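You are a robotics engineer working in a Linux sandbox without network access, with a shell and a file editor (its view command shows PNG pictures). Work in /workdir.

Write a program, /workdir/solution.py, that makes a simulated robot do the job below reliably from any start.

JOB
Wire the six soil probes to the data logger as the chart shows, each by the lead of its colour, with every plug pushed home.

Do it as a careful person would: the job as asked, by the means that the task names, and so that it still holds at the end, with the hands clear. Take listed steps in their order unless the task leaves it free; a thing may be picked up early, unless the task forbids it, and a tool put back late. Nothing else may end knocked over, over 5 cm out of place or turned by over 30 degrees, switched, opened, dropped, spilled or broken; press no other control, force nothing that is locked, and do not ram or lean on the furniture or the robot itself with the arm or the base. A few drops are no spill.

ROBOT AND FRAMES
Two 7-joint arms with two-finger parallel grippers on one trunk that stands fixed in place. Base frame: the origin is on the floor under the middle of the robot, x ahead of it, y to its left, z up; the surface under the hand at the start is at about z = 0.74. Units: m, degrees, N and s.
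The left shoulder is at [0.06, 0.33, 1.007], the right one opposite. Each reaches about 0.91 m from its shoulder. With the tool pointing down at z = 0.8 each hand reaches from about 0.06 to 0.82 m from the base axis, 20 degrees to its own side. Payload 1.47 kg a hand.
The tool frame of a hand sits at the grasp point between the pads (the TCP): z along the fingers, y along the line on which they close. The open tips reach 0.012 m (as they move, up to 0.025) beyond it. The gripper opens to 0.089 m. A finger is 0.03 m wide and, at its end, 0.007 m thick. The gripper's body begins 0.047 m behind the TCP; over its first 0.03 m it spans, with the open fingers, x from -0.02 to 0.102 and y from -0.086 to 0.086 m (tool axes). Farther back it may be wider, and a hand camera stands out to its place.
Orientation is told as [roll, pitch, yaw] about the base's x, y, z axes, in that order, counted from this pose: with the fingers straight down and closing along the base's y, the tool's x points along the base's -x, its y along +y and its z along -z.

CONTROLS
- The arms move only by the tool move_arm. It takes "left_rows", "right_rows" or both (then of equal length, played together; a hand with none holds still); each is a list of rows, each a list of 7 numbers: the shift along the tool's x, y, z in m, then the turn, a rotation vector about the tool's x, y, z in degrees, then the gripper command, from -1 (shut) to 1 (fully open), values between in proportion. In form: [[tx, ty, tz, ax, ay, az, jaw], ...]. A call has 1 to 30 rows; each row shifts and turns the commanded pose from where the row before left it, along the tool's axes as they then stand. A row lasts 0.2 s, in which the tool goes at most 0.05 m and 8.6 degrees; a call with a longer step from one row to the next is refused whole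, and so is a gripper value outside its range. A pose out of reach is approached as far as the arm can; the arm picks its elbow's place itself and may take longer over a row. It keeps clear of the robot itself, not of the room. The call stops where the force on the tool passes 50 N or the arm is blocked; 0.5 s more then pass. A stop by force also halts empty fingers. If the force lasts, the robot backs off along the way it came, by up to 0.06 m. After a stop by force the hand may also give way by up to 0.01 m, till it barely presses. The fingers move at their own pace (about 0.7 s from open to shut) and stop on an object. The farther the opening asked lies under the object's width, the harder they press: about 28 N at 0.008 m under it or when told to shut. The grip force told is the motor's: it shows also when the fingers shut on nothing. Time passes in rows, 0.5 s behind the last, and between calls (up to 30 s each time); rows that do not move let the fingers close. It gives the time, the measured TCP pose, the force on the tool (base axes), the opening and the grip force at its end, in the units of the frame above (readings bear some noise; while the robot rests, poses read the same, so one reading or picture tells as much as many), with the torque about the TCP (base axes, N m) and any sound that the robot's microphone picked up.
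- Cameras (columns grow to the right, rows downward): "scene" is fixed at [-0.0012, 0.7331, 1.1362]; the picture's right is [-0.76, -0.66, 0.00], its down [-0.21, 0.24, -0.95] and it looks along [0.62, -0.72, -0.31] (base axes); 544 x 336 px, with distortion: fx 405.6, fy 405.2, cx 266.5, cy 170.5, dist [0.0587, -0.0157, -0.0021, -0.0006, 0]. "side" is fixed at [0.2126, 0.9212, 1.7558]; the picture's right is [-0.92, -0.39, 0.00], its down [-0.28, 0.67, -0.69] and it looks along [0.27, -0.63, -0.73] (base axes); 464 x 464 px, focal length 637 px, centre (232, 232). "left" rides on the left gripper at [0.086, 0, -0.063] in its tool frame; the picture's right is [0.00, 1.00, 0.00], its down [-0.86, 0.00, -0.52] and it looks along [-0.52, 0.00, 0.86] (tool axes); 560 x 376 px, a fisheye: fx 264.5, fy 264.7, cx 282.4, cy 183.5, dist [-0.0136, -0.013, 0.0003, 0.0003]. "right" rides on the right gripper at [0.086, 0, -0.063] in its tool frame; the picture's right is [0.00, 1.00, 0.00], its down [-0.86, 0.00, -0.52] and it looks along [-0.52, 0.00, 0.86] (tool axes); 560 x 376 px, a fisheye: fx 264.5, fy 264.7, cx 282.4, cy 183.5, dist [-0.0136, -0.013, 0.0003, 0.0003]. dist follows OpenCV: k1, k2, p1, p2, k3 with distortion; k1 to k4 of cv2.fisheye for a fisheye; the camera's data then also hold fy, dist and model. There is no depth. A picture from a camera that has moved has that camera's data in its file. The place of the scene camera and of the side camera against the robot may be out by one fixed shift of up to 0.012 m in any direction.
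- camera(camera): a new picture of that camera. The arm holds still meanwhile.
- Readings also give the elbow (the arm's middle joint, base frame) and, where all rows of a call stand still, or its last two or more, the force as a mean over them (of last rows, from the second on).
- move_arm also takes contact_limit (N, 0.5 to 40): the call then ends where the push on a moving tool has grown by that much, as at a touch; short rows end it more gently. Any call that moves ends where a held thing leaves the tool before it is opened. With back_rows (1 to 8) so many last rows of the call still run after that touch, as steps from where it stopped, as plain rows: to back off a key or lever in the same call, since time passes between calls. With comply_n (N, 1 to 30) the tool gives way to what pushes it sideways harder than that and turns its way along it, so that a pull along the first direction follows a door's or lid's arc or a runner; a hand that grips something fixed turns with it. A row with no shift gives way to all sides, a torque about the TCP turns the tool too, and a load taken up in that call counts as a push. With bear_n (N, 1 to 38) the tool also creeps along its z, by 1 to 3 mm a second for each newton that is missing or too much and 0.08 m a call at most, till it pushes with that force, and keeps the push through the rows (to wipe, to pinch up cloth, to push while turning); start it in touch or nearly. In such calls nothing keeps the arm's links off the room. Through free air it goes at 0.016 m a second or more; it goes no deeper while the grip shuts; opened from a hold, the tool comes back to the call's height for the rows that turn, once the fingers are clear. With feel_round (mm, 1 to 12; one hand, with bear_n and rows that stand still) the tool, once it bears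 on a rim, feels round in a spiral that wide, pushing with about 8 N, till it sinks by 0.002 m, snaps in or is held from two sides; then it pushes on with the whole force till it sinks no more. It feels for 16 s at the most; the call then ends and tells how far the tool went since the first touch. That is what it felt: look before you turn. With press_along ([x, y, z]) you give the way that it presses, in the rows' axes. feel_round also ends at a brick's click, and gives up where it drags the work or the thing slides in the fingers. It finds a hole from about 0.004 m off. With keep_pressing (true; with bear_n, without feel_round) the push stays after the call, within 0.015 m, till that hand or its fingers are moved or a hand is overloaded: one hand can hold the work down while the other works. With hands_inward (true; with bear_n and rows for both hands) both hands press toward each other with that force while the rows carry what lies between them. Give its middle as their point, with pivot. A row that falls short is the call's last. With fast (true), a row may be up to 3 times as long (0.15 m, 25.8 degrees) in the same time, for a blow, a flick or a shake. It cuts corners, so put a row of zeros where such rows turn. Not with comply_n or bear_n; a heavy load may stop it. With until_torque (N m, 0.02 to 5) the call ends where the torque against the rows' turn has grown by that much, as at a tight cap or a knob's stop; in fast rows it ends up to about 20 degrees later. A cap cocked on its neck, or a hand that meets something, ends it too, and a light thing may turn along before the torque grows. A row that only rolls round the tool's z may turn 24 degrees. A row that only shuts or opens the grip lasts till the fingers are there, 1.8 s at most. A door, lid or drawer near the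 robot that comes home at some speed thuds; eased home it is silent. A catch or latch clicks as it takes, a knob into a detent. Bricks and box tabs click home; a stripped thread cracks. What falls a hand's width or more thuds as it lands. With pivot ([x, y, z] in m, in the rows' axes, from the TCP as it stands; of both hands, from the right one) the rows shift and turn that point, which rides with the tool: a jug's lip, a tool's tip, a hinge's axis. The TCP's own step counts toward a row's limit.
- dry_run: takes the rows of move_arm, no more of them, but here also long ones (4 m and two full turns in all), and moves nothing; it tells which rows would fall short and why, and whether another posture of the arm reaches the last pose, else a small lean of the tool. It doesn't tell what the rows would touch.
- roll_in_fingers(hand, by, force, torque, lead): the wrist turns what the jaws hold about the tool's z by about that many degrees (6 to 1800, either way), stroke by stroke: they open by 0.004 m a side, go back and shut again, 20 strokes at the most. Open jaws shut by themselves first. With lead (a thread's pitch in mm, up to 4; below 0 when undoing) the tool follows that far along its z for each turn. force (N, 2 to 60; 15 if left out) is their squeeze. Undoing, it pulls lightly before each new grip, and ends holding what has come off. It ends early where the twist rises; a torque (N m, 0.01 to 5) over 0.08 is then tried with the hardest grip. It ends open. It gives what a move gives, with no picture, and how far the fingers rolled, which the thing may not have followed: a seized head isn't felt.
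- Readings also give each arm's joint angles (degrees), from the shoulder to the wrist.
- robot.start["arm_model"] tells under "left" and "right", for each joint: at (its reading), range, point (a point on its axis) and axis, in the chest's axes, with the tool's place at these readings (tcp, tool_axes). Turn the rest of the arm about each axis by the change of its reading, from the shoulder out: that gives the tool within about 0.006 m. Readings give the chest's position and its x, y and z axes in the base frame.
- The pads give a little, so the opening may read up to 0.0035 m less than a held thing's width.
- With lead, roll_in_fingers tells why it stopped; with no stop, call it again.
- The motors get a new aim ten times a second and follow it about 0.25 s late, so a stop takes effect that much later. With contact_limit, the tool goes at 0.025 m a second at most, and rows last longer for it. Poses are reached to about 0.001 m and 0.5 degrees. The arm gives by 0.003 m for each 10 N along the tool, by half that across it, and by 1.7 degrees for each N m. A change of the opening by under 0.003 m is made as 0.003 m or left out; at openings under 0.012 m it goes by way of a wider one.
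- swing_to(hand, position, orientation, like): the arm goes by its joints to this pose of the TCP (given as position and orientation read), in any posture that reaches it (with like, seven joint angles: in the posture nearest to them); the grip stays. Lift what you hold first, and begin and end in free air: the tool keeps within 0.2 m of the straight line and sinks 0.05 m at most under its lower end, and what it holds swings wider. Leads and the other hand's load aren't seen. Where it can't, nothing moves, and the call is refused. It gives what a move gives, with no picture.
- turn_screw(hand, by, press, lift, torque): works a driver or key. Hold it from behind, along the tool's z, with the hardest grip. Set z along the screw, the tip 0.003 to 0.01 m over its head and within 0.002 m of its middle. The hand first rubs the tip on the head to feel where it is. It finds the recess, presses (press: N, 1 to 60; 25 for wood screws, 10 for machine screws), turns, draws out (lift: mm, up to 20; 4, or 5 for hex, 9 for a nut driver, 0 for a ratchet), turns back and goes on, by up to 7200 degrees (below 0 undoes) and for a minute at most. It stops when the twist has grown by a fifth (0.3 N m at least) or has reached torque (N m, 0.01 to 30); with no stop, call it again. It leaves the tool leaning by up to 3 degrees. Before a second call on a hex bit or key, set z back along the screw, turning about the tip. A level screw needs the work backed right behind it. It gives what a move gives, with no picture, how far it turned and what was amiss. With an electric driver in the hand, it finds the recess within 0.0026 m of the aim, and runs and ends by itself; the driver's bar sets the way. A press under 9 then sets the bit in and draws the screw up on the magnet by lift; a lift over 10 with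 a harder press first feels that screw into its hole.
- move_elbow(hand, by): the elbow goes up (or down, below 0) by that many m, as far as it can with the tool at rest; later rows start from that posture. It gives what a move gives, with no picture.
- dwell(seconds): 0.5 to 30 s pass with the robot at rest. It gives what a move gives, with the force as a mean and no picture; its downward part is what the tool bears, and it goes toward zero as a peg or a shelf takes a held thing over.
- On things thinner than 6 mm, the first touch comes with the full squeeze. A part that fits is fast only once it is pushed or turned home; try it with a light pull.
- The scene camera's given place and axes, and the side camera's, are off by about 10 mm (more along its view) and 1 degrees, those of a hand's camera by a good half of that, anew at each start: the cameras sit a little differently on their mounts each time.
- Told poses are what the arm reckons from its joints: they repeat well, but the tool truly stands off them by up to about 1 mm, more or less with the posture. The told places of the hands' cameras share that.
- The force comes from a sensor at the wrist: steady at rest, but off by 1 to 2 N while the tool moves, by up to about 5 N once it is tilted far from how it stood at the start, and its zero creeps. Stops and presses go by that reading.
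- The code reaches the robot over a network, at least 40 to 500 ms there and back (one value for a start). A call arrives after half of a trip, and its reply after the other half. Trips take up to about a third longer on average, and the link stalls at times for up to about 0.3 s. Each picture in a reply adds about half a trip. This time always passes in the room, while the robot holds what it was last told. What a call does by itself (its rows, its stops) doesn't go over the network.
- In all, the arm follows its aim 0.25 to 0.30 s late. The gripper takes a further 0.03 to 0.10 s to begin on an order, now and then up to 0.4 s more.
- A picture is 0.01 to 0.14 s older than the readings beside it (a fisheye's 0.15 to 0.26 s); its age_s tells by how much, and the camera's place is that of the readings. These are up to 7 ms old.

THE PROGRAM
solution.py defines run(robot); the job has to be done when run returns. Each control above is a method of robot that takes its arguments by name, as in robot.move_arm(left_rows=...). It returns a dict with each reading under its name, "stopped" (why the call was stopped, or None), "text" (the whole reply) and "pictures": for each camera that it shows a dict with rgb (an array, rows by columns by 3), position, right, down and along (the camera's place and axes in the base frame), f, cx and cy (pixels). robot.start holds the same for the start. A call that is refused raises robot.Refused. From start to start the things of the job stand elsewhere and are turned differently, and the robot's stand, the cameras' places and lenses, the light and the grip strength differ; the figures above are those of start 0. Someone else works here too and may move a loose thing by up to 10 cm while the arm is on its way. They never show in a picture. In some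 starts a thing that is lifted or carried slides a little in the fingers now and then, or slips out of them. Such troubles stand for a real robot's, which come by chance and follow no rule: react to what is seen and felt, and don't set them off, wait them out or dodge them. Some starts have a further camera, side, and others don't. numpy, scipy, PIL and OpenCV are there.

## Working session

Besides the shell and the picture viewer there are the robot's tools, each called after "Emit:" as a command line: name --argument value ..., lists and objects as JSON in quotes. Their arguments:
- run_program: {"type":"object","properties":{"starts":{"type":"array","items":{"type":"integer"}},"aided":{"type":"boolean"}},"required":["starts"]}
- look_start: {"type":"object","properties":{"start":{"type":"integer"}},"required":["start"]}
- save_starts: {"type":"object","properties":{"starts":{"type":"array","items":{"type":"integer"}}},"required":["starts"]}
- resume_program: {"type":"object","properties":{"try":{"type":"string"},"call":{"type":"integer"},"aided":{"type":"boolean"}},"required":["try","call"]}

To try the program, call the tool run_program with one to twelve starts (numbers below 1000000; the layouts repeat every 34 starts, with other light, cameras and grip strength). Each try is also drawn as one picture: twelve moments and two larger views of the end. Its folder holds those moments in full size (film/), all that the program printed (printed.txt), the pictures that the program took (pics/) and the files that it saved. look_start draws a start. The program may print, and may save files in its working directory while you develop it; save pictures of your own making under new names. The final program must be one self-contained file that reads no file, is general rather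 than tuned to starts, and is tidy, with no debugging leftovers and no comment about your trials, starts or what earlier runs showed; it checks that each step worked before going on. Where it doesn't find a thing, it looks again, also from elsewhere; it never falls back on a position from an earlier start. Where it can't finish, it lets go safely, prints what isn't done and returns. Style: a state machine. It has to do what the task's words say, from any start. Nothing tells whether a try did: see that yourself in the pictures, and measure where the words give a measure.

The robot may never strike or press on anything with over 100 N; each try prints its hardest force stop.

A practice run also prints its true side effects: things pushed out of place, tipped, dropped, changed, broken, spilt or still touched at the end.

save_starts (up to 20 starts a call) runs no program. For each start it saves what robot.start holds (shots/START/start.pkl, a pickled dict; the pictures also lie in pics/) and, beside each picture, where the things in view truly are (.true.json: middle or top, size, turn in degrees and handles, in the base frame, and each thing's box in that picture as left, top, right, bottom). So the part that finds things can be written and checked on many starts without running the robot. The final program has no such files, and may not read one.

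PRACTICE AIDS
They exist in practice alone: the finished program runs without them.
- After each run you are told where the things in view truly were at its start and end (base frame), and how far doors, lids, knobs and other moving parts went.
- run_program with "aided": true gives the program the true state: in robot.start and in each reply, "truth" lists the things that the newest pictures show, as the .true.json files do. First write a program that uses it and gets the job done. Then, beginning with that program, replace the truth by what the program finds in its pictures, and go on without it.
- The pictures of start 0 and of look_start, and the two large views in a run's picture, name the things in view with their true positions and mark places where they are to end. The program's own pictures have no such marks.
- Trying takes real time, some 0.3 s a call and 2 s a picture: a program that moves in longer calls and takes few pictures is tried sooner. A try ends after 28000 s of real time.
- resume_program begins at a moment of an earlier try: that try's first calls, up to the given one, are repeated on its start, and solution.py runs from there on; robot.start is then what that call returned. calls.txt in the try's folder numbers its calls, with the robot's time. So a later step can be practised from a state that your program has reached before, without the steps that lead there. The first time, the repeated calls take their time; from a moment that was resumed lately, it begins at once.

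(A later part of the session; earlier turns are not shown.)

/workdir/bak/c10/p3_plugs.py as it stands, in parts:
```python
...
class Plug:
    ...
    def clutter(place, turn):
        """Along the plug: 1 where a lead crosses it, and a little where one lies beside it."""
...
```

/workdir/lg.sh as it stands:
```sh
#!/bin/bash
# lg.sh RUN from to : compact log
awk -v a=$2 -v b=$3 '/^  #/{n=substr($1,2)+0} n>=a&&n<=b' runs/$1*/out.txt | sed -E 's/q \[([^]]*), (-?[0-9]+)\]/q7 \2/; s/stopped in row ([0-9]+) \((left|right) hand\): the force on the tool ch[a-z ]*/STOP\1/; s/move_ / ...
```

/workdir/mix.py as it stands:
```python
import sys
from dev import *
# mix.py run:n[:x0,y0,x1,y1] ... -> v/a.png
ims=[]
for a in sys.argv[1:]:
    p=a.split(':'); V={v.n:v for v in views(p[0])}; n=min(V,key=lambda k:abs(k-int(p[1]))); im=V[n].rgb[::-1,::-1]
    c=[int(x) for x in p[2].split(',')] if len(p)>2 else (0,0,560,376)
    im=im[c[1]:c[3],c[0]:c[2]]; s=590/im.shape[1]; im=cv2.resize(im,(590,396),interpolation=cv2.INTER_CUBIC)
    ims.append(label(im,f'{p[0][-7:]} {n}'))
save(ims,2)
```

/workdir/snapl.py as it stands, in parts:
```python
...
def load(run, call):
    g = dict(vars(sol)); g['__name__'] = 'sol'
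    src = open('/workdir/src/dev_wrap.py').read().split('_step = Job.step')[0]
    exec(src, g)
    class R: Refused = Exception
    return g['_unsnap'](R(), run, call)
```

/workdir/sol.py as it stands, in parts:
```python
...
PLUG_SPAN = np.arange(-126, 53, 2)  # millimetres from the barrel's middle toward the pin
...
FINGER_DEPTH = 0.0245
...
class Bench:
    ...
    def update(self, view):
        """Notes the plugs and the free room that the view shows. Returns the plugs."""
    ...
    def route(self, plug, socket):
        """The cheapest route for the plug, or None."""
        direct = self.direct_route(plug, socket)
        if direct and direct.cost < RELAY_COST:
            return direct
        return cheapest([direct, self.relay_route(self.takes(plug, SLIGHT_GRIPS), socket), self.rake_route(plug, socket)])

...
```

View /workdir/v/a.png

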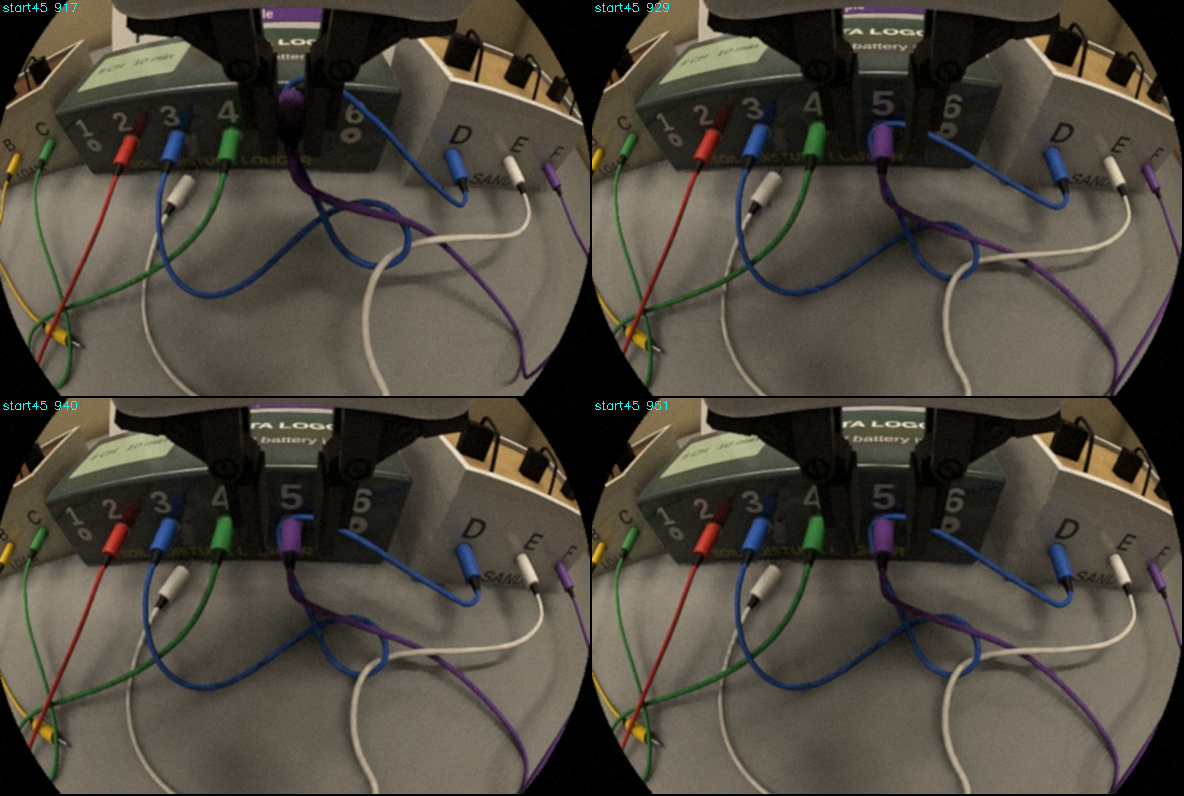

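```bash
cd /workdir && ./lg.sh 076_start45 890 916 170 | grep -v "^  depth"; python mix.py 076_start45:897 076_start45:900
```

```text
  #890 camera left
  moved 0.00021182927464857233
 == PLAN [0.6379 0.3117 0.7841 9.8] [0.6353 0.0502 0.7845 -0.0] [0.6215 -0.2169 0.7844 0.0] (cpu 224)
 == LOOK purple [ 0.513  -0.1288  0.746 ] yaw 80 sc 0.94 c 0.01 > 1.4 left sw 10 grip (3 0 9 0) roll 0/12 (cpu 225)
  #891 l 14 [0.5883 0.1247 0.9291] [-7.2 -2.9 0.5] q7 166 F [0.2 0.9 0.0] gap 0.0216 t 2467.5 
  #892 l 1 [0.5883 0.1249 0.9292] [-7.1 -3.3 0.5] q7 166 F [-0.2 1.2 0.4] gap 0.0889 t 2469.1 
  #893 l 4 [0.4611 0.1257 0.9891] [-7.2 -3.6 0.6] q7 169 F [-0.3 1.5 0.3] gap 0.0889 t 2470.7 
  #894 swing l 0 [0.4801 0.0795 0.9802] [-0.1 0.0 94.6] q7 -55 F [-0.3 1.3 -0.1] gap 0.0889 t 2476.3 
  #895 l 9 [0.5038 -0.1311 0.9294] [-0.2 -3.1 80.1] q7 -50 F [-0.1 1.0 -0.3] gap 0.0889 t 2479.0 
  #896 l 1 [0.5039 -0.131 0.9295] [-0.2 -3.1 80.1] q7 -50 F [0.0 1.0 -0.3] gap 0.0216 t 2480.6 
  #897 camera left
 == GRIP purple [ 0.5142 -0.1291  0.7459] yaw 82 sc 0.91 c 0.09 > 1.4 left sw 10 grip (3 0 9 0) roll 0/12 (cpu 226)
  #898 l 2 [0.5122 -0.1443 0.8644] [0.2 -3.2 82.2] q7 -47 F [-0.4 1.3 -0.3] gap 0.0216 t 2483.2 
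  #899 l 4 [0.5124 -0.1415 0.8044] [0.1 -3.1 82.2] q7 -47 F [-0.1 1.1 0.2] gap 0.0216 t 2486.9 
  #900 camera left
  #901 l 1 [0.5128 -0.1393 0.7827] [0.1 -3.1 82.2] q7 -47 F [-0.1 1.0 0.1] gap 0.0216 t 2489.1 
  #902 l 7 [0.513 -0.1392 0.7707] [0.1 -3.1 82.2] q7 -46 F [-0.2 1.0 0.1] gap 0.0216 t 2491.3 
  #903 l 12 [0.5131 -0.1391 0.7661] [0.1 -3.1 82.2] q7 -46 F [-0.7 1.3 0.7] gap 0.0216 t 2494.0 >> STOP10
  #904 l 1 [0.5132 -0.1391 0.7671] [0.1 -3.1 82.2] q7 -46 F [-0.3 1.3 0.0] gap 0.0216 t 2495.1 
  #905 l 1 [0.5128 -0.1388 0.7668] [0.0 -2.6 82.2] q7 -47 F [-0.2 0.9 0.2] gap 0.0128 t 2496.3 
  #906 l 1 [0.5126 -0.1387 0.769] [0.0 -2.6 82.2] q7 -47 F [-0.2 1.3 -0.1] gap 0.0128 t 2497.3 
 == CARRY  (cpu 226)
  #907 l 9 [0.5128 -0.1389 0.7952] [-0.1 -2.6 82.2] q7 -47 F [-0.1 1.2 -0.3] gap 0.0128 t 2500.0 
  #908 l 12 [0.5127 -0.1385 0.8294] [0.0 -2.6 82.2] q7 -47 F [-0.2 1.0 -0.6] gap 0.0128 t 2503.2 
  #909 l 8 [0.5237 -0.1183 0.8295] [-0.1 -2.7 68.7] q7 -61 F [-0.2 0.8 -0.6] gap 0.0128 t 2505.6 
  #910 l 8 [0.5341 -0.099 0.8299] [-0.1 -2.8 54.9] q7 -75 F [-0.3 0.7 -0.7] gap 0.0128 t 2508.0 
  #911 l 8 [0.5449 -0.0786 0.8304] [-0.1 -2.8 41.3] q7 -90 F [-0.1 0.3 -0.7] gap 0.0128 t 2510.4 
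  #912 l 7 [0.5451 -0.0578 0.8296] [-0.1 -2.7 27.2] q7 -104 F [-0.1 -0.2 -0.6] gap 0.0128 t 2512.7 
  #913 l 7 [0.5464 -0.0374 0.8294] [-0.2 -2.6 13.8] q7 -118 F [-0.2 -0.9 -0.7] gap 0.0128 t 2514.9 
  #914 l 7 [0.5471 -0.0171 0.8296] [-0.4 -2.4 0.1] q7 -133 F [-0.3 -0.9 -0.6] gap 0.0128 t 2517.1 
  #915 l 15 [0.5774 -0.0174 0.8607] [0.1 -2.3 0.1] q7 -135 F [-0.4 0.3 -0.5] gap 0.0128 t 2520.9 
  #916 l 2 [0.5772 -0.0175 0.8606] [0.1 -2.4 0.1] q7 -135 F [-0.5 0.4 -0.6] gap 0.0128 t 2522.1 
 == AIM  (cpu 226)
```

View /workdir/v/a.png

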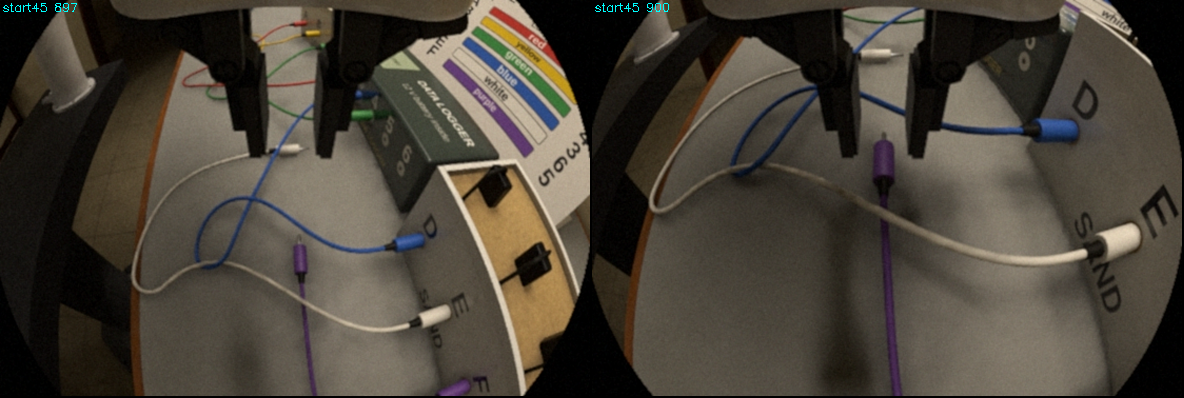

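```bash
cd /workdir && cat src/p3*.py
```

```text
# ---------------------------------------------------------------- the plugs

BARREL_RADIUS = 0.0065
BARREL_HALF = 0.014
BOOT_LENGTH = 0.010
PIN_LENGTH = 0.014
PLUG_PROFILE = np.array([  # along the plug, and its radius there
    [-0.02, 0.0045], [-0.01, 0.007], [-0.003, 0.007], [0.003, 0.007], [0.01, 0.007], [0.02, 0.003], [0.026, 0.003]])
PLUG_SPAN = np.arange(-126, 53, 2)  # millimetres from the barrel's middle toward the pin
PLUG_SPACING = 0.011  # two plugs can't lie closer than this
MAP_STEP = 0.0015
TAIL_STEP = 0.009
HUES = {  # log(red / green) and log(blue / green), counted from the grey of the table
    "red": (0.86, -0.07), "yellow": (0.10, -0.82), "green": (-0.57, -0.46),
    "blue": (-0.45, 0.57), "purple": (0.45, 0.75), "white": (0.0, 0.0),
}


@dataclass
class Plug:
    """The middle of a plug's barrel and the way that its pin points."""
    colour: str
    middle: np.ndarray
    yaw: float
    rise: float = 0.0
    score: float = 0.0
    clutter: np.ndarray = field(default_factory=lambda: np.zeros(len(PLUG_SPAN)))  # how much leads are in the fingers' way
    tail: tuple = ()  # points along its lead, from the boot on

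    @property
    def axis(self):
        return heading(self.yaw, self.rise)

    @property
    def tip(self):
        return self.middle + self.axis * (BARREL_HALF + PIN_LENGTH)

    @property
    def boot(self):
        return self.middle - self.axis * (BARREL_HALF + BOOT_LENGTH / 2)

    def part(self, ahead):
        """The place and the yaw of the axis so far ahead of the barrel's middle. Behind the boot it follows the lead."""
        count = -(ahead + BARREL_HALF + BOOT_LENGTH) / TAIL_STEP - 1
        i = round(count)
        if not 0 < i < len(self.tail) - 1:
            return self.middle + ahead * self.axis, self.yaw
        way = (self.tail[i - 1] - self.tail[i + 1]) / 2
        return self.tail[i] + (i - count) * way, np.arctan2(way[1], way[0])

    def distance(self, points):
        """How far the points are from the plug's boot, barrel and pin."""
        spine = self.middle + np.outer(PLUG_PROFILE[:, 0], self.axis)
        return (norm(points[..., None, :] - spine) - PLUG_PROFILE[:, 1]).min(-1)

    def moved(self, change):
        """Shifted forward, to the left and up, then turned by a yaw and a rise."""
        shift = np.column_stack([heading(self.yaw), heading(self.yaw + np.pi / 2), UP]) @ change[:3]
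        return replace(self, middle=self.middle + shift, yaw=wrap(self.yaw + change[3]), rise=self.rise + change[4])

    def seen_from(self, place, frame):
        """The plug in the frame that has this origin and these axes."""
        x, y, z = self.axis @ frame
        return replace(self, middle=(self.middle - place) @ frame, yaw=np.arctan2(y, x), rise=np.arcsin(z))

    def outline(self, eye, rays, blur):
        """How far each ray meets the plug's colour (barrel and cable), and how far its black boot."""
        slope = rays @ self.axis
        steep = np.sqrt(1 - slope ** 2)
        offset = self.middle - eye
        nearest = (slope * (rays @ offset) - offset @ self.axis) / steep ** 2
        miss = np.abs(np.cross(rays, self.axis) @ offset) / steep

        def meets(start, end, radius):
            inside = np.sqrt(np.maximum(radius ** 2 - miss ** 2, 0)) * np.abs(slope)
            return (expit((radius - miss) / blur) * expit(((nearest - start) * steep + inside) / blur)
                    * expit(((end - nearest) * steep + inside) / blur))

        back = -BARREL_HALF - BOOT_LENGTH
        barrel = meets(-BARREL_HALF, BARREL_HALF, BARREL_RADIUS)
        boot = meets(back, -BARREL_HALF, np.interp(nearest, [back, -BARREL_HALF], [0.003, 0.0045]))
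        cable = meets(back - 0.02, back, 0.002)
        from_behind = slope > 0
        boot = boot * (1 - np.where(from_behind, cable, barrel))
        return np.maximum(barrel, cable) * (1 - boot), boot


def disc(diameter, step):
    size = 2 * round(diameter / step / 2) + 1
    return cv2.getStructuringElement(cv2.MORPH_ELLIPSE, (size, size))


def ramp(values, low, high):
    return np.clip((values - low) / (high - low), 0, 1).astype(np.float32)


def table_grid(boxes):
    """Points over the table in front of the boxes, as high as the axis of a lying plug."""
    middle = boxes[LOGGER].middle - (SOCKET_HEIGHT - BARREL_RADIUS) * UP
    return grid(middle, heading(0), heading(np.pi / 2), np.arange(-0.36, 0.06, MAP_STEP), np.arange(-0.54, 0.54, MAP_STEP))


def open_table(view, points, boxes):
    """Which points the view shows steeply enough, and with no box in the way."""
    back = view.place - points
    visible = view.shows(points) & (unit(back)[..., 2] > 0.55)
    for box in boxes:
        for height in np.arange(0, 0.14, 0.025):
            visible &= box.distance(points + back * height / back[..., 2:]) > 0.004
    return visible


def colour_maps(view, points, step):
    """For a level grid of points: how far each shows each lead's colour, and the black of a boot."""
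    log = (np.log(view.sample(points) + 6) - view.grey).astype(np.float32)
    red, blue = log[..., 0] - log[..., 1], log[..., 2] - log[..., 1]
    maps = {}
    for colour, (hue_red, hue_blue) in HUES.items():
        strength = hue_red ** 2 + hue_blue ** 2
        if strength:
            along, aside = red * hue_red + blue * hue_blue, red * hue_blue - blue * hue_red
            maps[colour] = ramp((along - np.abs(aside)) / strength, 0.1, 0.7)
    light = cv2.GaussianBlur(log.mean(2), (0, 0), 0.0005 / step)
    around = cv2.medianBlur((50 * np.clip(light + 3, 0, 5)).astype(np.uint8), len(disc(0.04, step))) / 50 - 3
    maps["white"] = (ramp(cv2.morphologyEx(light, cv2.MORPH_TOPHAT, disc(0.021, step)), 0.06, 0.25)
                     * ramp(light - around, 0.02, 0.14) * ramp(light, -0.7, -0.45) * ramp(np.hypot(red, blue), 0.4, 0.25))
    dark = cv2.morphologyEx(log.max(2), cv2.MORPH_BLACKHAT, disc(0.017, step))
    maps["black"] = ramp(dark, 0.3, 1.1) * ramp(np.hypot(red, blue), 0.9, 0.4)
    return maps


def distinct(plugs):
    """The best seen of the plugs that stand for the same thing, the best first."""
    kept = []
    for plug in sorted(plugs, key=lambda plug: -plug.score):
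        if all(norm(plug.middle - other.middle) > PLUG_SPACING and norm(plug.boot - other.boot) > 0.007 for other in kept):
            kept.append(plug)
    return kept


def other_leads(maps, colour):
    """Where the maps clearly show a lead that is not of this colour."""
    leads = {**maps, "white": ramp(cv2.blur(maps["white"], (2, 2)), 0.6, 1)}
    return np.minimum(sum(leads[name] for name in HUES if name != colour), 1)


def read_map(image, points, places):
    """A map's values at the places. The columns of its grid of points follow x, and the rows follow y."""
    cells = (places - points[0, 0]) / MAP_STEP
    return map_coordinates(image, [cells[..., 1], cells[..., 0]], order=1)


def trace_lead(image, points, plug):
    """Points along the first stretch of a plug's lead. Where the map of its colour doesn't show it, it goes straight on."""
    place, yaw, tail = plug.middle - (BARREL_HALF + BOOT_LENGTH) * plug.axis, plug.yaw, []
    for _ in range(16):
        yaws = yaw + np.arange(-35, 36, 5) * DEG
        probes = place - np.multiply.outer(np.arange(0.004, 0.021, 0.002), [*map(heading, yaws)])
        seen = read_map(image, points, probes).mean(0) * np.cos(yaws - yaw)
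        if seen.max() > 0.25:
            yaw = yaws[seen.argmax()]
        place = place - TAIL_STEP * heading(yaw)
        tail.append(place)
    return tuple(tail)


def find_clutter(maps, points, plug):
    """Along the plug and its lead: 1 where a lead crosses, and a little where one lies beside or its own is lost."""
    places, yaws = zip(*map(plug.part, PLUG_SPAN / 1000))
    lefts = np.array([heading(yaw + np.pi / 2) for yaw in yaws])
    others, every = other_leads(maps, plug.colour), other_leads(maps, None)

    def seen(image, asides):
        return ramp(read_map(image, points, places + np.multiply.outer(asides, lefts) / 1000), 0.4, 0.8)

    left, right = (seen(every, [side * 11, side * 12]).max(0) for side in (1, -1))
    crossing = np.max([np.minimum(np.roll(left, k), np.roll(right, -k)) for k in range(-6, 7)], 0)
    lost = (PLUG_SPAN < -40) * (1 - seen(2 * maps[plug.colour], [-2, 0, 2]).max(0))
    beside = np.vstack([seen(others, np.arange(-18, 19, 2)), seen(every, [-18, -16, -14, 14, 16, 18]), lost])
    return np.max([crossing, ramp(seen(others, [-2, 0, 2]).mean(0), 0.3, 0.9), 0.2 * beside.max(0)], 0)


def find_plugs(maps, points, colour):
    """The plugs of a colour in the maps of the table. Other leads may lie over them."""
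    own = maps[colour]
    covered = np.maximum(own, 0.6 * other_leads(maps, colour))
    rows, columns = np.nonzero(cv2.GaussianBlur(own, (0, 0), 0.003 / MAP_STEP) > 0.52)
    yaws = np.arange(0, 2 * np.pi, 10 * DEG)

    def share(image, along, aside):
        """For each place and yaw: a map's mean over these millimetres along and beside the plug."""
        offsets = np.multiply.outer(np.exp(1j * yaws), np.add.outer(along, 1j * np.array(aside))) / (1000 * MAP_STEP)
        spots = np.round(np.add.outer(columns + 1j * rows, offsets))
        return image[np.clip(spots.imag.astype(int), 0, points.shape[0] - 1),
                     np.clip(spots.real.astype(int), 0, points.shape[1] - 1)].mean((-2, -1))

    barrel = share(covered, np.linspace(-12, 12, 7), [-4, 0, 4])
    spill = (share(own, np.linspace(-12, 12, 5), [-11, 11]) + share(own, [-21, 21], [-5, 5])) / 2
    boot = 0.4 + 0.5 * ramp(share(maps["black"], [-22, -20, -18], [-1.5, 1.5]), 0.1, 0.7)
    scores = barrel * (1 - spill) * (boot + 0.1 * share(own, [-29, -33], [0]))
    plugs = distinct([Plug(colour, points[rows[i], columns[i]], wrap(yaws[k]), 0.0, scores[i, k])
                      for i, k in enumerate(scores.argmax(1)) if scores[i, k] > 0.5])
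    for plug in plugs:
        plug.tail = trace_lead(own, points, plug)
        plug.clutter = find_clutter(maps, points, plug)
    return plugs


def fit_plug(views, plug, leeway):
    """Fits the plug's outline to the views. `leeway` is how far off it may be, as in Plug.moved.

    The score of the result is the share of the expected colour and black that the views show,
    where no other lead hides them.
    """
    step, patches = 0.0006, []
    for view in views:
        points = grid(plug.middle, plug.axis, heading(plug.yaw + np.pi / 2),
                      np.arange(-0.05, 0.04, step), np.arange(-0.025, 0.025, step))
        maps, window = colour_maps(view, points, step), np.s_[21:-9, 20:-20]
        blur = 0.6 * norm(plug.middle - view.place) / view.focal[0]
        clear = 1 - 0.7 * other_leads(maps, plug.colour)[window]
        patches.append((view.place, unit(points[window] - view.place), blur, clear,
                        clear * np.array([maps[plug.colour][window], maps["black"][window]])))

    def compare(change):
        return [(clear * np.array(plug.moved(change).outline(*sight)), seen) for *sight, clear, seen in patches]

    def residuals(change):
        return np.r_[np.concatenate([(drawn - seen).ravel() for drawn, seen in compare(change)]), 2 * change / leeway]

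    change = least_squares(residuals, np.zeros(5), x_scale=[0.001] * 3 + [0.05] * 2, ftol=1e-4, max_nfev=25).x
    shares = [(drawn * seen).sum((1, 2)) / (drawn ** 2).sum((1, 2)) for drawn, seen in compare(change)]
    return replace(plug.moved(change), score=float(np.min(np.array(shares) @ [0.7, 0.3])))
```

```bash
cd /workdir && ./lg.sh 076_start52 180 196 190; ./lg.sh 076_start52 258 272 190; python mix.py 076_start52:181 076_start52:191 076_start52:257 076_start52:267 076_start52:330 076_start52:477
```

```text
  #180 camera left
  moved 0.0005405697093746704
 == FEEL  (cpu 46)
  #181 l 5 [0.5353 0.3123 0.8084] [0.0 -7.1 19.3] q7 154 F [-0.4 -0.2 -0.1] gap 0.013 t 401.4 
  #182 l 13 [0.5434 0.3144 0.8094] [0.0 -6.9 19.3] q7 155 F [2.3 0.8 -0.9] gap 0.013 t 404.3 >> STOP12
  #183 l 4 [0.5426 0.3148 0.8092] [-0.3 -7.0 18.8] q7 154 F [2.6 -2.2 -0.9] gap 0.013 t 405.7 
  depth 0.004012699166804196 2.9331523954717365 2.871113148809308 -2.18098814456528
 == PUSH  (cpu 46)
  #184 l 8 [0.5473 0.3165 0.8083] [-0.2 -5.9 18.6] q7 154 F [-13.9 -6.6 5.5] gap 0.0122 t 407.9 
  push 14.443411455691173 7.954098652229395 [-14.8507   1.6332   5.6   ]
  #185 l 8 [0.5483 0.3171 0.8089] [-0.3 -4.9 18.8] q7 155 F [-14.7 -6.3 4.6] gap 0.0119 t 410.1 
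  push 15.068411455691173 8.655462646165159 [-15.5086   1.0881   4.7   ]
  #186 l 8 [0.5511 0.3181 0.8099] [-0.3 -4.9 18.7] q7 156 F [-9.8 -4.1 2.8] gap 0.0119 t 412.3 
  push 15.693411455691173 11.627866157747754 [-10.1585   0.6115   2.9   ]
  #187 l 8 [0.5613 0.3229 0.814] [-0.5 -4.3 19.2] q7 157 F [-13.8 -4.9 9.7] gap 0.0 t 414.5 >> heard: snap
  push 16.318411455691173 22.568795840307242 [-14.2002   0.0594   9.8   ]
 == RELEASE  (cpu 46)
  #188 l 1 [0.5612 0.3226 0.8153] [-0.5 -4.3 19.2] q7 157 F [-0.8 -0.2 0.5] gap 0.022 t 416.6 
  #189 l 5 [0.5392 0.3152 0.8548] [-0.3 -4.8 19.2] q7 159 F [-0.2 -0.3 0.2] gap 0.022 t 418.2 
  #190 l 3 [0.5362 0.3143 0.8602] [-0.5 -4.3 19.1] q7 159 F [-0.6 -0.2 0.2] gap 0.022 t 419.4 
  #191 camera left
  moved 0.001880162689393536
 == PLAN [0.5787 0.3272 0.7846 19.0] [0.5777 0.0522 0.7846 9.1] [0.5811 -0.2299 0.7843 -9.8] (cpu 46)
 == LOOK white [0.4157 0.0057 0.7461] yaw 90 sc 0.98 c 0.04 > 2.1 right sw -60 grip (7 0 9 0) roll 0/12 (cpu 49)
  #192 l 12 [0.5358 0.3143 0.9304] [-0.5 -4.3 19.1] q7 162 F [-0.2 -0.1 0.3] gap 0.022 t 426.3 
  #193 l 1 [0.5358 0.3142 0.9305] [-0.5 -4.3 19.1] q7 162 F [-0.2 -0.1 0.4] gap 0.0889 t 427.7 
  #194 l 3 [0.4597 0.3145 0.9903] [-0.5 -4.5 19.1] q7 160 F [0.0 -0.4 0.4] gap 0.0889 t 428.9 
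  #195 swing l 0 [0.4801 0.0799 0.9805] [0.0 -0.1 -83.2] q7 128 F [-0.4 0.4 0.2] gap 0.0889 t 432.2 
  #196 l 12 [0.3299 0.4508 0.9703] [-0.2 -0.1 -20.9] q7 143 F [-0.8 0.4 0.3] gap 0.0889 t 435.2 
  #258 l 15 [0.565 0.2539 0.8064] [-14.3 -6.4 20.8] q7 153 F [-1.9 -1.5 1.1] gap 0.013 t 567.5 >> STOP12
  #259 l 4 [0.5642 0.254 0.8062] [-14.5 -6.5 20.3] q7 153 F [0.5 -4.6 0.1] gap 0.013 t 568.9 
  depth 0.0018200942543120185 3.714690362427065 4.546753420998203 0.6221200275197163
 == PUSH  (cpu 54)
  #260 l 8 [0.571 0.2567 0.8065] [-14.5 -5.8 20.1] q7 153 F [-6.4 -6.5 3.0] gap 0.013 t 571.1 
  push 11.260700606275565 8.106708932207567 [-7.764   4.0842  2.8   ]
  #261 l 8 [0.5765 0.2587 0.8057] [-14.7 -5.5 20.1] q7 153 F [-5.7 -6.4 1.8] gap 0.013 t 573.4 
  push 11.885700606275565 13.841640438340509 [-7.0698  4.2188  1.6   ]
  #262 l 8 [0.583 0.2608 0.8051] [-14.6 -5.4 20.5] q7 154 F [-5.5 -5.8 1.9] gap 0.013 t 575.6 
  push 12.510700606275565 20.673784012280482 [-6.6845  3.7173  1.7   ]
 == REGRIP  (cpu 54)
  #263 l 1 [0.5831 0.2608 0.8051] [-14.5 -5.3 20.6] q7 154 F [-0.4 0.0 0.3] gap 0.0216 t 577.0 
  #264 l 5 [0.5555 0.2657 0.8489] [-14.4 -5.8 20.6] q7 155 F [-0.2 0.1 0.2] gap 0.0216 t 578.6 
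  #265 camera left
  moved 0.011743656353882059
  seen 0 2 -4.5 1.00
  #266 l 4 [0.5823 0.2586 0.8004] [-14.0 -6.8 24.0] q7 157 F [-0.4 -0.3 0.2] gap 0.0216 t 582.1 
  #267 l 1 [0.5825 0.2573 0.8006] [-14.1 -6.8 23.8] q7 157 F [0.4 -2.4 1.0] gap 0.013 t 583.1 
 == PUSH  (cpu 54)
  #268 l 8 [0.5874 0.2586 0.8002] [-13.9 -6.4 23.4] q7 158 F [-7.6 -5.5 4.7] gap 0.013 t 585.3 
  push 11.333794582914436 14.125453445587873 [-8.6326  2.0876  4.5   ]
  #269 l 8 [0.5925 0.26 0.8004] [-14.0 -5.9 23.7] q7 158 F [-7.4 -7.5 4.9] gap 0.013 t 587.6 
  push 11.958794582914436 19.253503266431096 [-9.2045  4.0145  4.7   ]
 == REGRIP  (cpu 55)
  #270 l 1 [0.5924 0.2601 0.8003] [-14.0 -5.8 23.7] q7 158 F [-0.3 -0.2 0.3] gap 0.0223 t 589.0 
  #271 l 5 [0.565 0.2629 0.8437] [-13.9 -6.3 24.2] q7 160 F [-0.2 -0.2 0.2] gap 0.0223 t 590.6 
  #272 camera left
  moved 0.00842032564426265
  seen 0 2 -3.9 0.99
```

View /workdir/v/a.png

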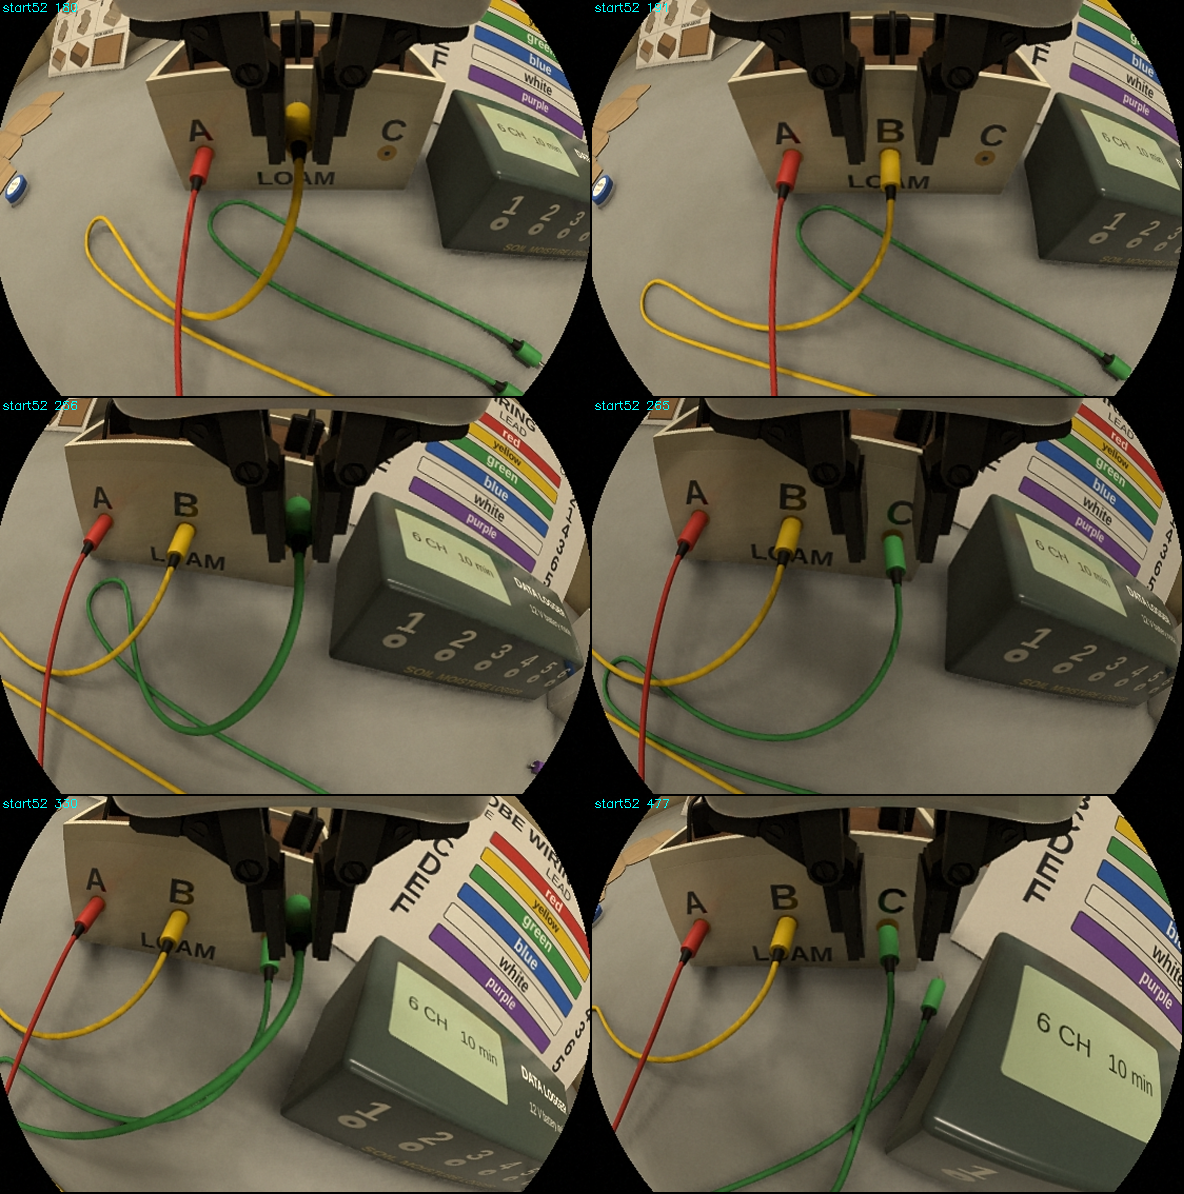

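```bash
cd /workdir && cat > t_gap.py <<'E'
import sys,re,glob,numpy as np
rows=[]
for d in sorted(sum((glob.glob(f'runs/{p}_*') for p in sys.argv[1:]),[])):
    gap=None; cur=None; sock=None; n=0; regr=0
    for l in open(d+'/out.txt'):
        m=re.match(r'  #(\d+).* gap (\S+)',l)
        if m: n=int(m.group(1)); gap=float(m.group(2)); snap='snap' in l
        m=re.match(r' == GRIP.* > (\S+) (\w).*grip \((\d+)',l)
        if m: sock=m.group(1)+m.group(2)+' L'+m.group(3)
        if l.startswith(' == AIM'): regr=0
        if l.startswith(' == REGRIP'): regr+=1
        if l.startswith(' =='):
            if cur: cur['next']=l.split()[1]; rows.append(cur); cur=None
            if l.startswith(' == PUSH'): cur=dict(run=d[5:],n=n,sock=sock,g0=gap,p=[],regr=regr)
        if l.startswith('  push') and cur: cur['p'].append((float(l.split()[1]),float(l.split()[2]),gap,snap))
print(len(rows),'pushes')
import collections
print('first holds: calls to snap',sorted(collections.Counter(len(r['p']) if r['next']=='RELEASE' else -1 for r in rows if r['regr']==0).items()))
print('regrips before snap',sorted(collections.Counter(r['regr'] for r in rows if r['next']=='RELEASE').items()))
print('g0',sorted(collections.Counter(round(r['g0']*1e4) for r in rows).items()))
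for r in rows:
    if r['p'] and (min(p[2] for p in r['p'])<r['g0']-0.00035 or (r['next']=='RELEASE' and r['p'][-1][1]>17.5)):
        print(r['run'],r['n'],r['sock'],r['regr'],r['g0'],' '.join(f'{p[0]:.0f}N:{p[1]:.1f}/{p[2]*1000:.1f}' for p in r['p']),r['next'])
E
python t_gap.py 069 074 075 076
```

```text
644 pushes
first holds: calls to snap [(-1, 54), (1, 58), (2, 194), (3, 138), (4, 74), (5, 27), (6, 6), (7, 3)]
regrips before snap [(0, 500), (1, 38), (2, 2), (4, 1)]
g0 [(0, 2), (120, 1), (124, 2), (125, 1), (127, 161), (128, 257), (129, 162), (130, 55), (131, 1), (132, 1), (133, 1)]
069_start13 221 2.0r L7 0 0.0129 12N:12.2/12.9 12N:19.2/12.9 RELEASE
069_start17 162 2.0r L12 0 0.0128 10N:13.0/12.8 11N:14.9/12.8 12N:18.1/12.8 RELEASE
069_start18 143 2.0l L12 0 0.0128 11N:8.7/12.8 12N:9.4/12.8 13N:10.3/12.8 13N:11.5/12.8 14N:12.4/12.8 14N:13.6/12.8 14N:17.7/12.8 RELEASE
069_start18 216 0.1l L7 0 0.0125 14N:6.9/9.9 15N:11.8/0.0 RECOVER
069_start19 512 1.5l L12 0 0.012 4N:13.2/3.6 REGRIP
069_start19 607 1.5l L12 0 0.0124 9N:8.7/12.0 9N:16.6/0.0 REGRIP
069_start19 650 1.5l L12 4 0.0127 14N:18.3/12.7 RELEASE
069_start24 398 2.1r L7 0 0.0128 14N:14.6/12.8 15N:24.0/12.8 RELEASE
069_start4 158 2.1r L7 0 0.0129 14N:11.5/12.3 15N:15.8/12.3 RELEASE
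069_start7 419 1.1r L12 0 0.0127 10N:12.4/12.7 11N:14.7/12.7 11N:17.8/12.7 RELEASE
074_start41 248 2.0r L12 0 0.0124 11N:8.4/0.0 RECOVER
074_start54 456 1.0r L12 0 0.0129 10N:9.5/12.9 10N:10.8/12.9 11N:12.3/12.9 11N:13.9/12.9 12N:18.4/12.9 RELEASE
074_start62 532 1.3r L3 0 0.0128 13N:14.3/12.8 14N:22.5/12.8 RELEASE
075_start37 387 1.3r L12 0 0.0128 13N:14.9/12.8 13N:17.6/12.8 RELEASE
075_start40 723 1.0r L12 0 0.0127 8N:9.4/12.7 9N:10.9/12.7 10N:12.9/12.7 10N:17.7/12.7 RELEASE
076_start52 183 0.1l L7 0 0.013 14N:8.0/12.2 15N:8.7/11.9 16N:11.6/11.9 16N:22.6/0.0 RELEASE
```

```bash
cd /workdir && cat > t_gap2.py <<'E'
import sys,re,glob,numpy as np,collections
rows=[]
for d in sorted(sum((glob.glob(f'runs/{p}_*') for p in sys.argv[1:]),[])):
    gap=None; cur=None; n=0; prev=None; R=[]
    for l in open(d+'/out.txt'):
        m=re.match(r'  #(\d+).*?\[\S+ \S+ (\S+)\].* gap (\S+)',l)
        if m: n=int(m.group(1)); gap=float(m.group(3)); z=float(m.group(2))
        m=re.match(r' == GRIP (\w+) \[.* (\S+?) *\] yaw.* > (\S+) (\w).*grip \((.*?)\)',l)
        if l.startswith(' =='):
            s=l.split()[1]
            if cur and s in('PLAN','RECOVER','RELEASE','REGRIP','PUT_DOWN'): cur['end']=s; R.append(cur); cur=None
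            if m: cur=dict(run=d[5:],n=n,what=m.group(1)+' '+m.group(2)+' '+m.group(3)+m.group(4),grip=m.group(5),g={})
            elif cur and s not in cur['g']: cur['g'][s]=gap; cur.setdefault('z',z)
    R=[r for r in R if 'CARRY' in r['g']]
    med=np.median([r['g']['CARRY'] for r in R]) if R else 0
    for r in R: r['med']=med
    rows+=R
print(sorted(collections.Counter(round(r['g']['CARRY']*1e4) for r in rows).items()))
print(sorted(collections.Counter(round((r['g']['CARRY']-r['med'])*1e4) for r in rows).items()))
print(sorted(collections.Counter(r['grip'].split(',')[0] for r in rows).items()))
for r in rows:
    if min(r['g'].values())<0.01265 or r['end']=='RECOVER': print(r['run'],r['n'],r['what'],r['grip'],r['z'],r['med'],r['g'],r['end'])
E
python t_gap2.py 069 074 075 076; ./lg.sh 076_start52 160 172 170
```

```text
[(119, 1), (124, 2), (127, 142), (128, 218), (129, 143), (130, 51), (131, 1), (132, 4), (133, 3)]
[(-11, 1), (-3, 2), (0, 554), (3, 1), (4, 4), (5, 2), (6, 1)]
[('12', 80), ('3', 128), ('7', 357)]
069_start17 78 blue 0.7453 2.0r 12, 0, 9, 0 0.7701 0.0128 {'CARRY': 0.0128, 'AIM': 0.0128, 'FEEL': 0.0128} RECOVER
069_start18 192 yellow 0.7458 0.1l 7, 0, 9, 0 0.7726 0.0128 {'CARRY': 0.0128, 'AIM': 0.0125, 'FEEL': 0.0125, 'PUSH': 0.0125} RECOVER
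069_start19 488 white 0.7473 1.5l 12, 0, 9, 0 0.7743 0.0127 {'CARRY': 0.0124, 'AIM': 0.0124, 'FEEL': 0.0124, 'PUSH': 0.012} REGRIP
069_start19 583 white 0.7474 1.5l 12, 0, 9, 0 0.7742 0.0127 {'CARRY': 0.0124, 'AIM': 0.0124, 'FEEL': 0.0124, 'PUSH': 0.0124} REGRIP
069_start24 230 blue 0.7463 2.0r 7, 0, 9, 0 0.7698 0.0128 {'CARRY': 0.0128, 'AIM': 0.0128, 'FEEL': 0.0128} RECOVER
069_start24 266 blue 0.7464 2.0r 7, 0, 9, 0 0.7696 0.0128 {'CARRY': 0.0128, 'AIM': 0.0128, 'FEEL': 0.0128} RECOVER
069_start24 303 blue 0.7463 2.0r 7, 0, 9, 0 0.7697 0.0128 {'CARRY': 0.0128, 'AIM': 0.0128, 'FEEL': 0.0128} RECOVER
074_start41 224 blue 0.7469 2.0r 12, 0, 9, 0 0.7707 0.0128 {'CARRY': 0.0128, 'AIM': 0.0124, 'FEEL': 0.0124, 'PUSH': 0.0124} RECOVER
074_start60 602 white 0.7464 1.5l 12, 0, 9, 0 0.7743 0.013 {'CARRY': 0.0119} RECOVER
075_start37 427 red 0.7463 1.1l 12, 0, 9, 0 0.7714 0.0128 {'CARRY': 0.0128, 'AIM': 0.0128, 'FEEL': 0.0128} RECOVER
075_start40 284 purple 0.7469 2.2r 7, -7, 9, -2 0.772 0.0127 {'CARRY': 0.0127} RECOVER
076_start52 308 green 0.746 0.2l 7, 0, 9, 0 0.7705 0.013 {'CARRY': 0.013, 'AIM': 0.013, 'FEEL': 0.013} RECOVER
076_start52 350 green 0.7461 0.2l 7, 0, 9, 0 0.7703 0.013 {'CARRY': 0.013, 'AIM': 0.013, 'FEEL': 0.013} RECOVER
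076_start52 390 green 0.746 0.2l 7, 0, 9, 0 0.77 0.013 {'CARRY': 0.013, 'AIM': 0.013, 'FEEL': 0.013} RECOVER
076_start53 119 purple 0.7452 2.2r 7, -7, 9, 0 0.7715 0.0127 {'CARRY': 0.0127} RECOVER
  #160 camera left
 == GRIP yellow [0.4606 0.1985 0.7461] yaw -96 sc 0.99 c 0.11 > 0.1 left sw -60 grip (7 0 9 0) roll 0/12 (cpu 45)
  #161 l 2 [0.4639 0.2225 0.8655] [-0.3 -7.0 -96.2] q7 53 F [-0.3 -0.3 0.2] gap 0.0223 t 364.8 
  #162 l 4 [0.4621 0.2146 0.8059] [-0.2 -7.0 -96.2] q7 50 F [-0.3 0.1 0.2] gap 0.0223 t 368.1 
  #163 camera left
  #164 l 1 [0.4621 0.2129 0.7835] [-0.2 -7.0 -96.2] q7 49 F [0.1 0.0 0.2] gap 0.0223 t 369.9 
  #165 l 6 [0.4616 0.211 0.772] [-0.2 -6.9 -96.2] q7 48 F [0.0 -0.1 0.2] gap 0.0223 t 371.7 
  #166 l 12 [0.4623 0.2105 0.7705] [-0.2 -6.9 -96.2] q7 48 F [-1.1 0.0 1.9] gap 0.022 t 373.4 >> STOP5
  #167 l 1 [0.4623 0.2105 0.7707] [-0.2 -6.9 -96.2] q7 48 F [-0.5 0.0 0.5] gap 0.0223 t 374.1 
  #168 l 1 [0.4622 0.2105 0.7709] [0.0 -7.1 -96.5] q7 48 F [-0.1 -0.4 0.4] gap 0.013 t 375.6 
  #169 l 1 [0.4621 0.2107 0.7734] [0.0 -7.1 -96.5] q7 48 F [-0.2 -0.1 0.0] gap 0.013 t 376.4 
 == CARRY  (cpu 46)
  #170 l 7 [0.4618 0.2106 0.7949] [0.0 -7.1 -96.5] q7 50 F [-0.1 0.1 -0.1] gap 0.013 t 378.4 
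  #171 l 12 [0.462 0.2101 0.8295] [0.0 -7.1 -96.5] q7 52 F [-0.2 0.1 -0.3] gap 0.013 t 381.4 
  #172 l 7 [0.4721 0.2262 0.8302] [0.2 -7.0 -77.5] q7 68 F [-0.1 0.1 0.2] gap 0.013 t 383.4 
```

```bash
cd /workdir && cat snapl.py; cat > t_gap3.py <<'E'
import sys,re,glob,numpy as np,collections,pickle,zlib,io
import sol
from sol import *
class U(pickle.Unpickler):
    def persistent_load(s,p):
        if p in('robot','readings'): return None
        if p[0]=='state': return p[1]
        if p[0]=='class': return getattr(sol,p[1])
        return None
rows=[]
for d in sorted(sum((glob.glob(f'runs/{p}_*') for p in sys.argv[1:]),[])):
    gap=None; cur=None; n=0
    for l in open(d+'/out.txt'):
        m=re.match(r'  #(\d+)',l)
        if m: n=int(m.group(1))
        m=re.match(r'  #(\d+).* gap (\S+)',l)
        if m:
            gap=float(m.group(2))
            if cur and 'h' in cur: cur['least']=min(cur['least'],gap)
        m=re.match(r' == GRIP (\w+) .* > (\S+) (\w).*grip \((.*?)\)',l)
        if l.startswith('  push') and cur: cur['p'].append(float(l.split()[2]))
        if l.startswith(' =='):
            s=l.split()[1]
            if cur and s in('PLAN','RECOVER','RELEASE','REGRIP','PUT_DOWN'):
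                cur['end']=s
                if 'h' in cur: rows.append(cur)
                cur=None
            if m: cur=dict(run=d[5:],n=n,what=m.group(1)+' '+m.group(2)+m.group(3),grip=m.group(4),p=[])
            elif cur and s=='CARRY' and 'h' not in cur:
                job=U(io.BytesIO(zlib.decompress(open(f'{d}/snap/{n}.pkl','rb').read()))).load()[0]
                h=job.held; cur.update(h=1000*(FINGER_DEPTH+(h.middle-0.009*h.axis)[2]),g0=gap,least=gap)
for lo in np.arange(-1,6,0.5):
    R=[r for r in rows if lo<=r['h']<lo+0.5]
    if R: print(lo,len(R),'shrunk',sum(r['least']<r['g0']-0.00025 for r in R),dict(collections.Counter(r['end'] for r in R)),dict(collections.Counter(r['grip'].split(',')[0] for r in R)),'calls',round(np.mean([len(r['p']) for r in R]),1))
for r in rows:
    if r['least']<r['g0']-0.00025: print(r['run'],r['n'],r['what'],r['grip'],round(r['h'],1),r['g0'],r['least'],r['end'])
E
python t_gap3.py 074 075 076
```

```text
import sys, types, pickle, zlib, io
from dev import *
import sol
def load(run, call):
    g = dict(vars(sol)); g['__name__'] = 'sol'
    src = open('/workdir/src/dev_wrap.py').read().split('_step = Job.step')[0]
    exec(src, g)
    class R: Refused = Exception
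    return g['_unsnap'](R(), run, call)
0.0 8 shrunk 2 {'RELEASE': 8} {'7': 5, '12': 1, '3': 2} calls 3.1
0.5 17 shrunk 2 {'RELEASE': 14, 'RECOVER': 2, 'REGRIP': 1} {'3': 2, '7': 11, '12': 4} calls 2.8
1.0 23 shrunk 1 {'RELEASE': 17, 'REGRIP': 5, 'RECOVER': 1} {'7': 8, '3': 3, '12': 12} calls 3.4
1.5 43 shrunk 0 {'REGRIP': 8, 'RELEASE': 34, 'RECOVER': 1} {'12': 20, '7': 22, '3': 1} calls 3.3
2.0 79 shrunk 2 {'RECOVER': 2, 'RELEASE': 70, 'REGRIP': 7} {'12': 15, '7': 58, '3': 6} calls 3.0
2.5 89 shrunk 1 {'RELEASE': 84, 'REGRIP': 4, 'RECOVER': 1} {'7': 75, '12': 6, '3': 8} calls 2.7
3.0 75 shrunk 0 {'RELEASE': 72, 'REGRIP': 2, 'RECOVER': 1} {'7': 52, '3': 23} calls 2.6
3.5 47 shrunk 1 {'RELEASE': 42, 'REGRIP': 5} {'7': 19, '3': 27, '12': 1} calls 2.4
4.0 14 shrunk 0 {'RELEASE': 14} {'3': 12, '7': 1, '12': 1} calls 2.3
4.5 5 shrunk 0 {'RELEASE': 3, 'REGRIP': 2} {'3': 3, '7': 2} calls 3.0
5.0 1 shrunk 0 {'RELEASE': 1} {'3': 1} calls 1.0
5.5 4 shrunk 0 {'RELEASE': 4} {'7': 2, '3': 2} calls 2.5
074_start41 225 blue 2.0r 12, 0, 9, 0 2.3 0.0128 0.0 RECOVER
074_start60 603 white 1.5l 12, 0, 9, 0 0.5 0.0119 0.0 RECOVER
075_start40 285 purple 2.2r 7, -7, 9, -2 1.4 0.0127 0.0 RECOVER
075_start42 88 white 2.1r 7, 0, 9, 0 3.9 0.0132 0.0127 RELEASE
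075_start42 521 red 1.1r 12, 0, 9, 0 2.2 0.0132 0.0127 RELEASE
076_start38 429 yellow 1.0l 7, 0, 9, 0 0.5 0.0133 0.0129 RELEASE
076_start38 515 white 1.5l 3, 0, 9, 0 2.9 0.0133 0.0129 RELEASE
076_start52 160 yellow 0.1l 7, 0, 9, 0 0.2 0.013 0.0 RELEASE
076_start53 120 purple 2.2r 7, -7, 9, 0 0.8 0.0127 0.0 RECOVER
```

```bash
cd /workdir && cat > t_cl.py <<'E'
import sys,re,glob,numpy as np,collections,pickle,zlib,io
import sol
from sol import *
class U(pickle.Unpickler):
    def persistent_load(s,p):
        if p in('robot','readings'): return None
        if p[0]=='state': return p[1]
        if p[0]=='class': return getattr(sol,p[1])
        return None
def job(d,n): return U(io.BytesIO(zlib.decompress(open(f'{d}/snap/{n}.pkl','rb').read()))).load()[0]
if __name__=='__main__':
  j=job('runs/076_start45',897); print(dict(zip(PLUG_SPAN[-30:].tolist(),np.round(j.route.plug.clutter[-30:],1).tolist())))
  C=collections.Counter()
  for d in sorted(sum((glob.glob(f'runs/{p}_*') for p in sys.argv[1:]),[])):
    n=0
    for l in open(d+'/out.txt'):
        m=re.match(r'  #(\d+)',l)
        if m: n=int(m.group(1))
        if l.startswith(' == GRIP') and 'spot' not in l:
            c=job(d,n).route.plug.clutter
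            C[(c[(PLUG_SPAN>-9)&(PLUG_SPAN<28)].max()>0.5, c[PLUG_SPAN>=28].max()>0.5, c[PLUG_SPAN>=28].max()>0.15)]+=1
  print(C)
E
python t_cl.py 075 076
```

```text
{-6: 0.0, -4: 0.0, -2: 0.0, 0: 0.0, 2: 0.0, 4: 0.0, 6: 0.0, 8: 0.0, 10: 0.0, 12: 0.0, 14: 0.0, 16: 0.0, 18: 0.0, 20: 0.0, 22: 0.20000000298023224, 24: 0.20000000298023224, 26: 0.20000000298023224, 28: 0.20000000298023224, 30: 0.20000000298023224, 32: 0.8999999761581421, 34: 1.0, 36: 0.8999999761581421, 38: 1.0, 40: 0.5, 42: 0.20000000298023224, 44: 0.20000000298023224, 46: 0.20000000298023224, 48: 0.20000000298023224, 50: 0.20000000298023224, 52: 0.20000000298023224}
Counter({(np.False_, np.False_, np.False_): 227, (np.False_, np.False_, np.True_): 34, (np.False_, np.True_, np.True_): 21, (np.True_, np.True_, np.True_): 8, (np.True_, np.False_, np.True_): 6, (np.True_, np.False_, np.False_): 1})
```

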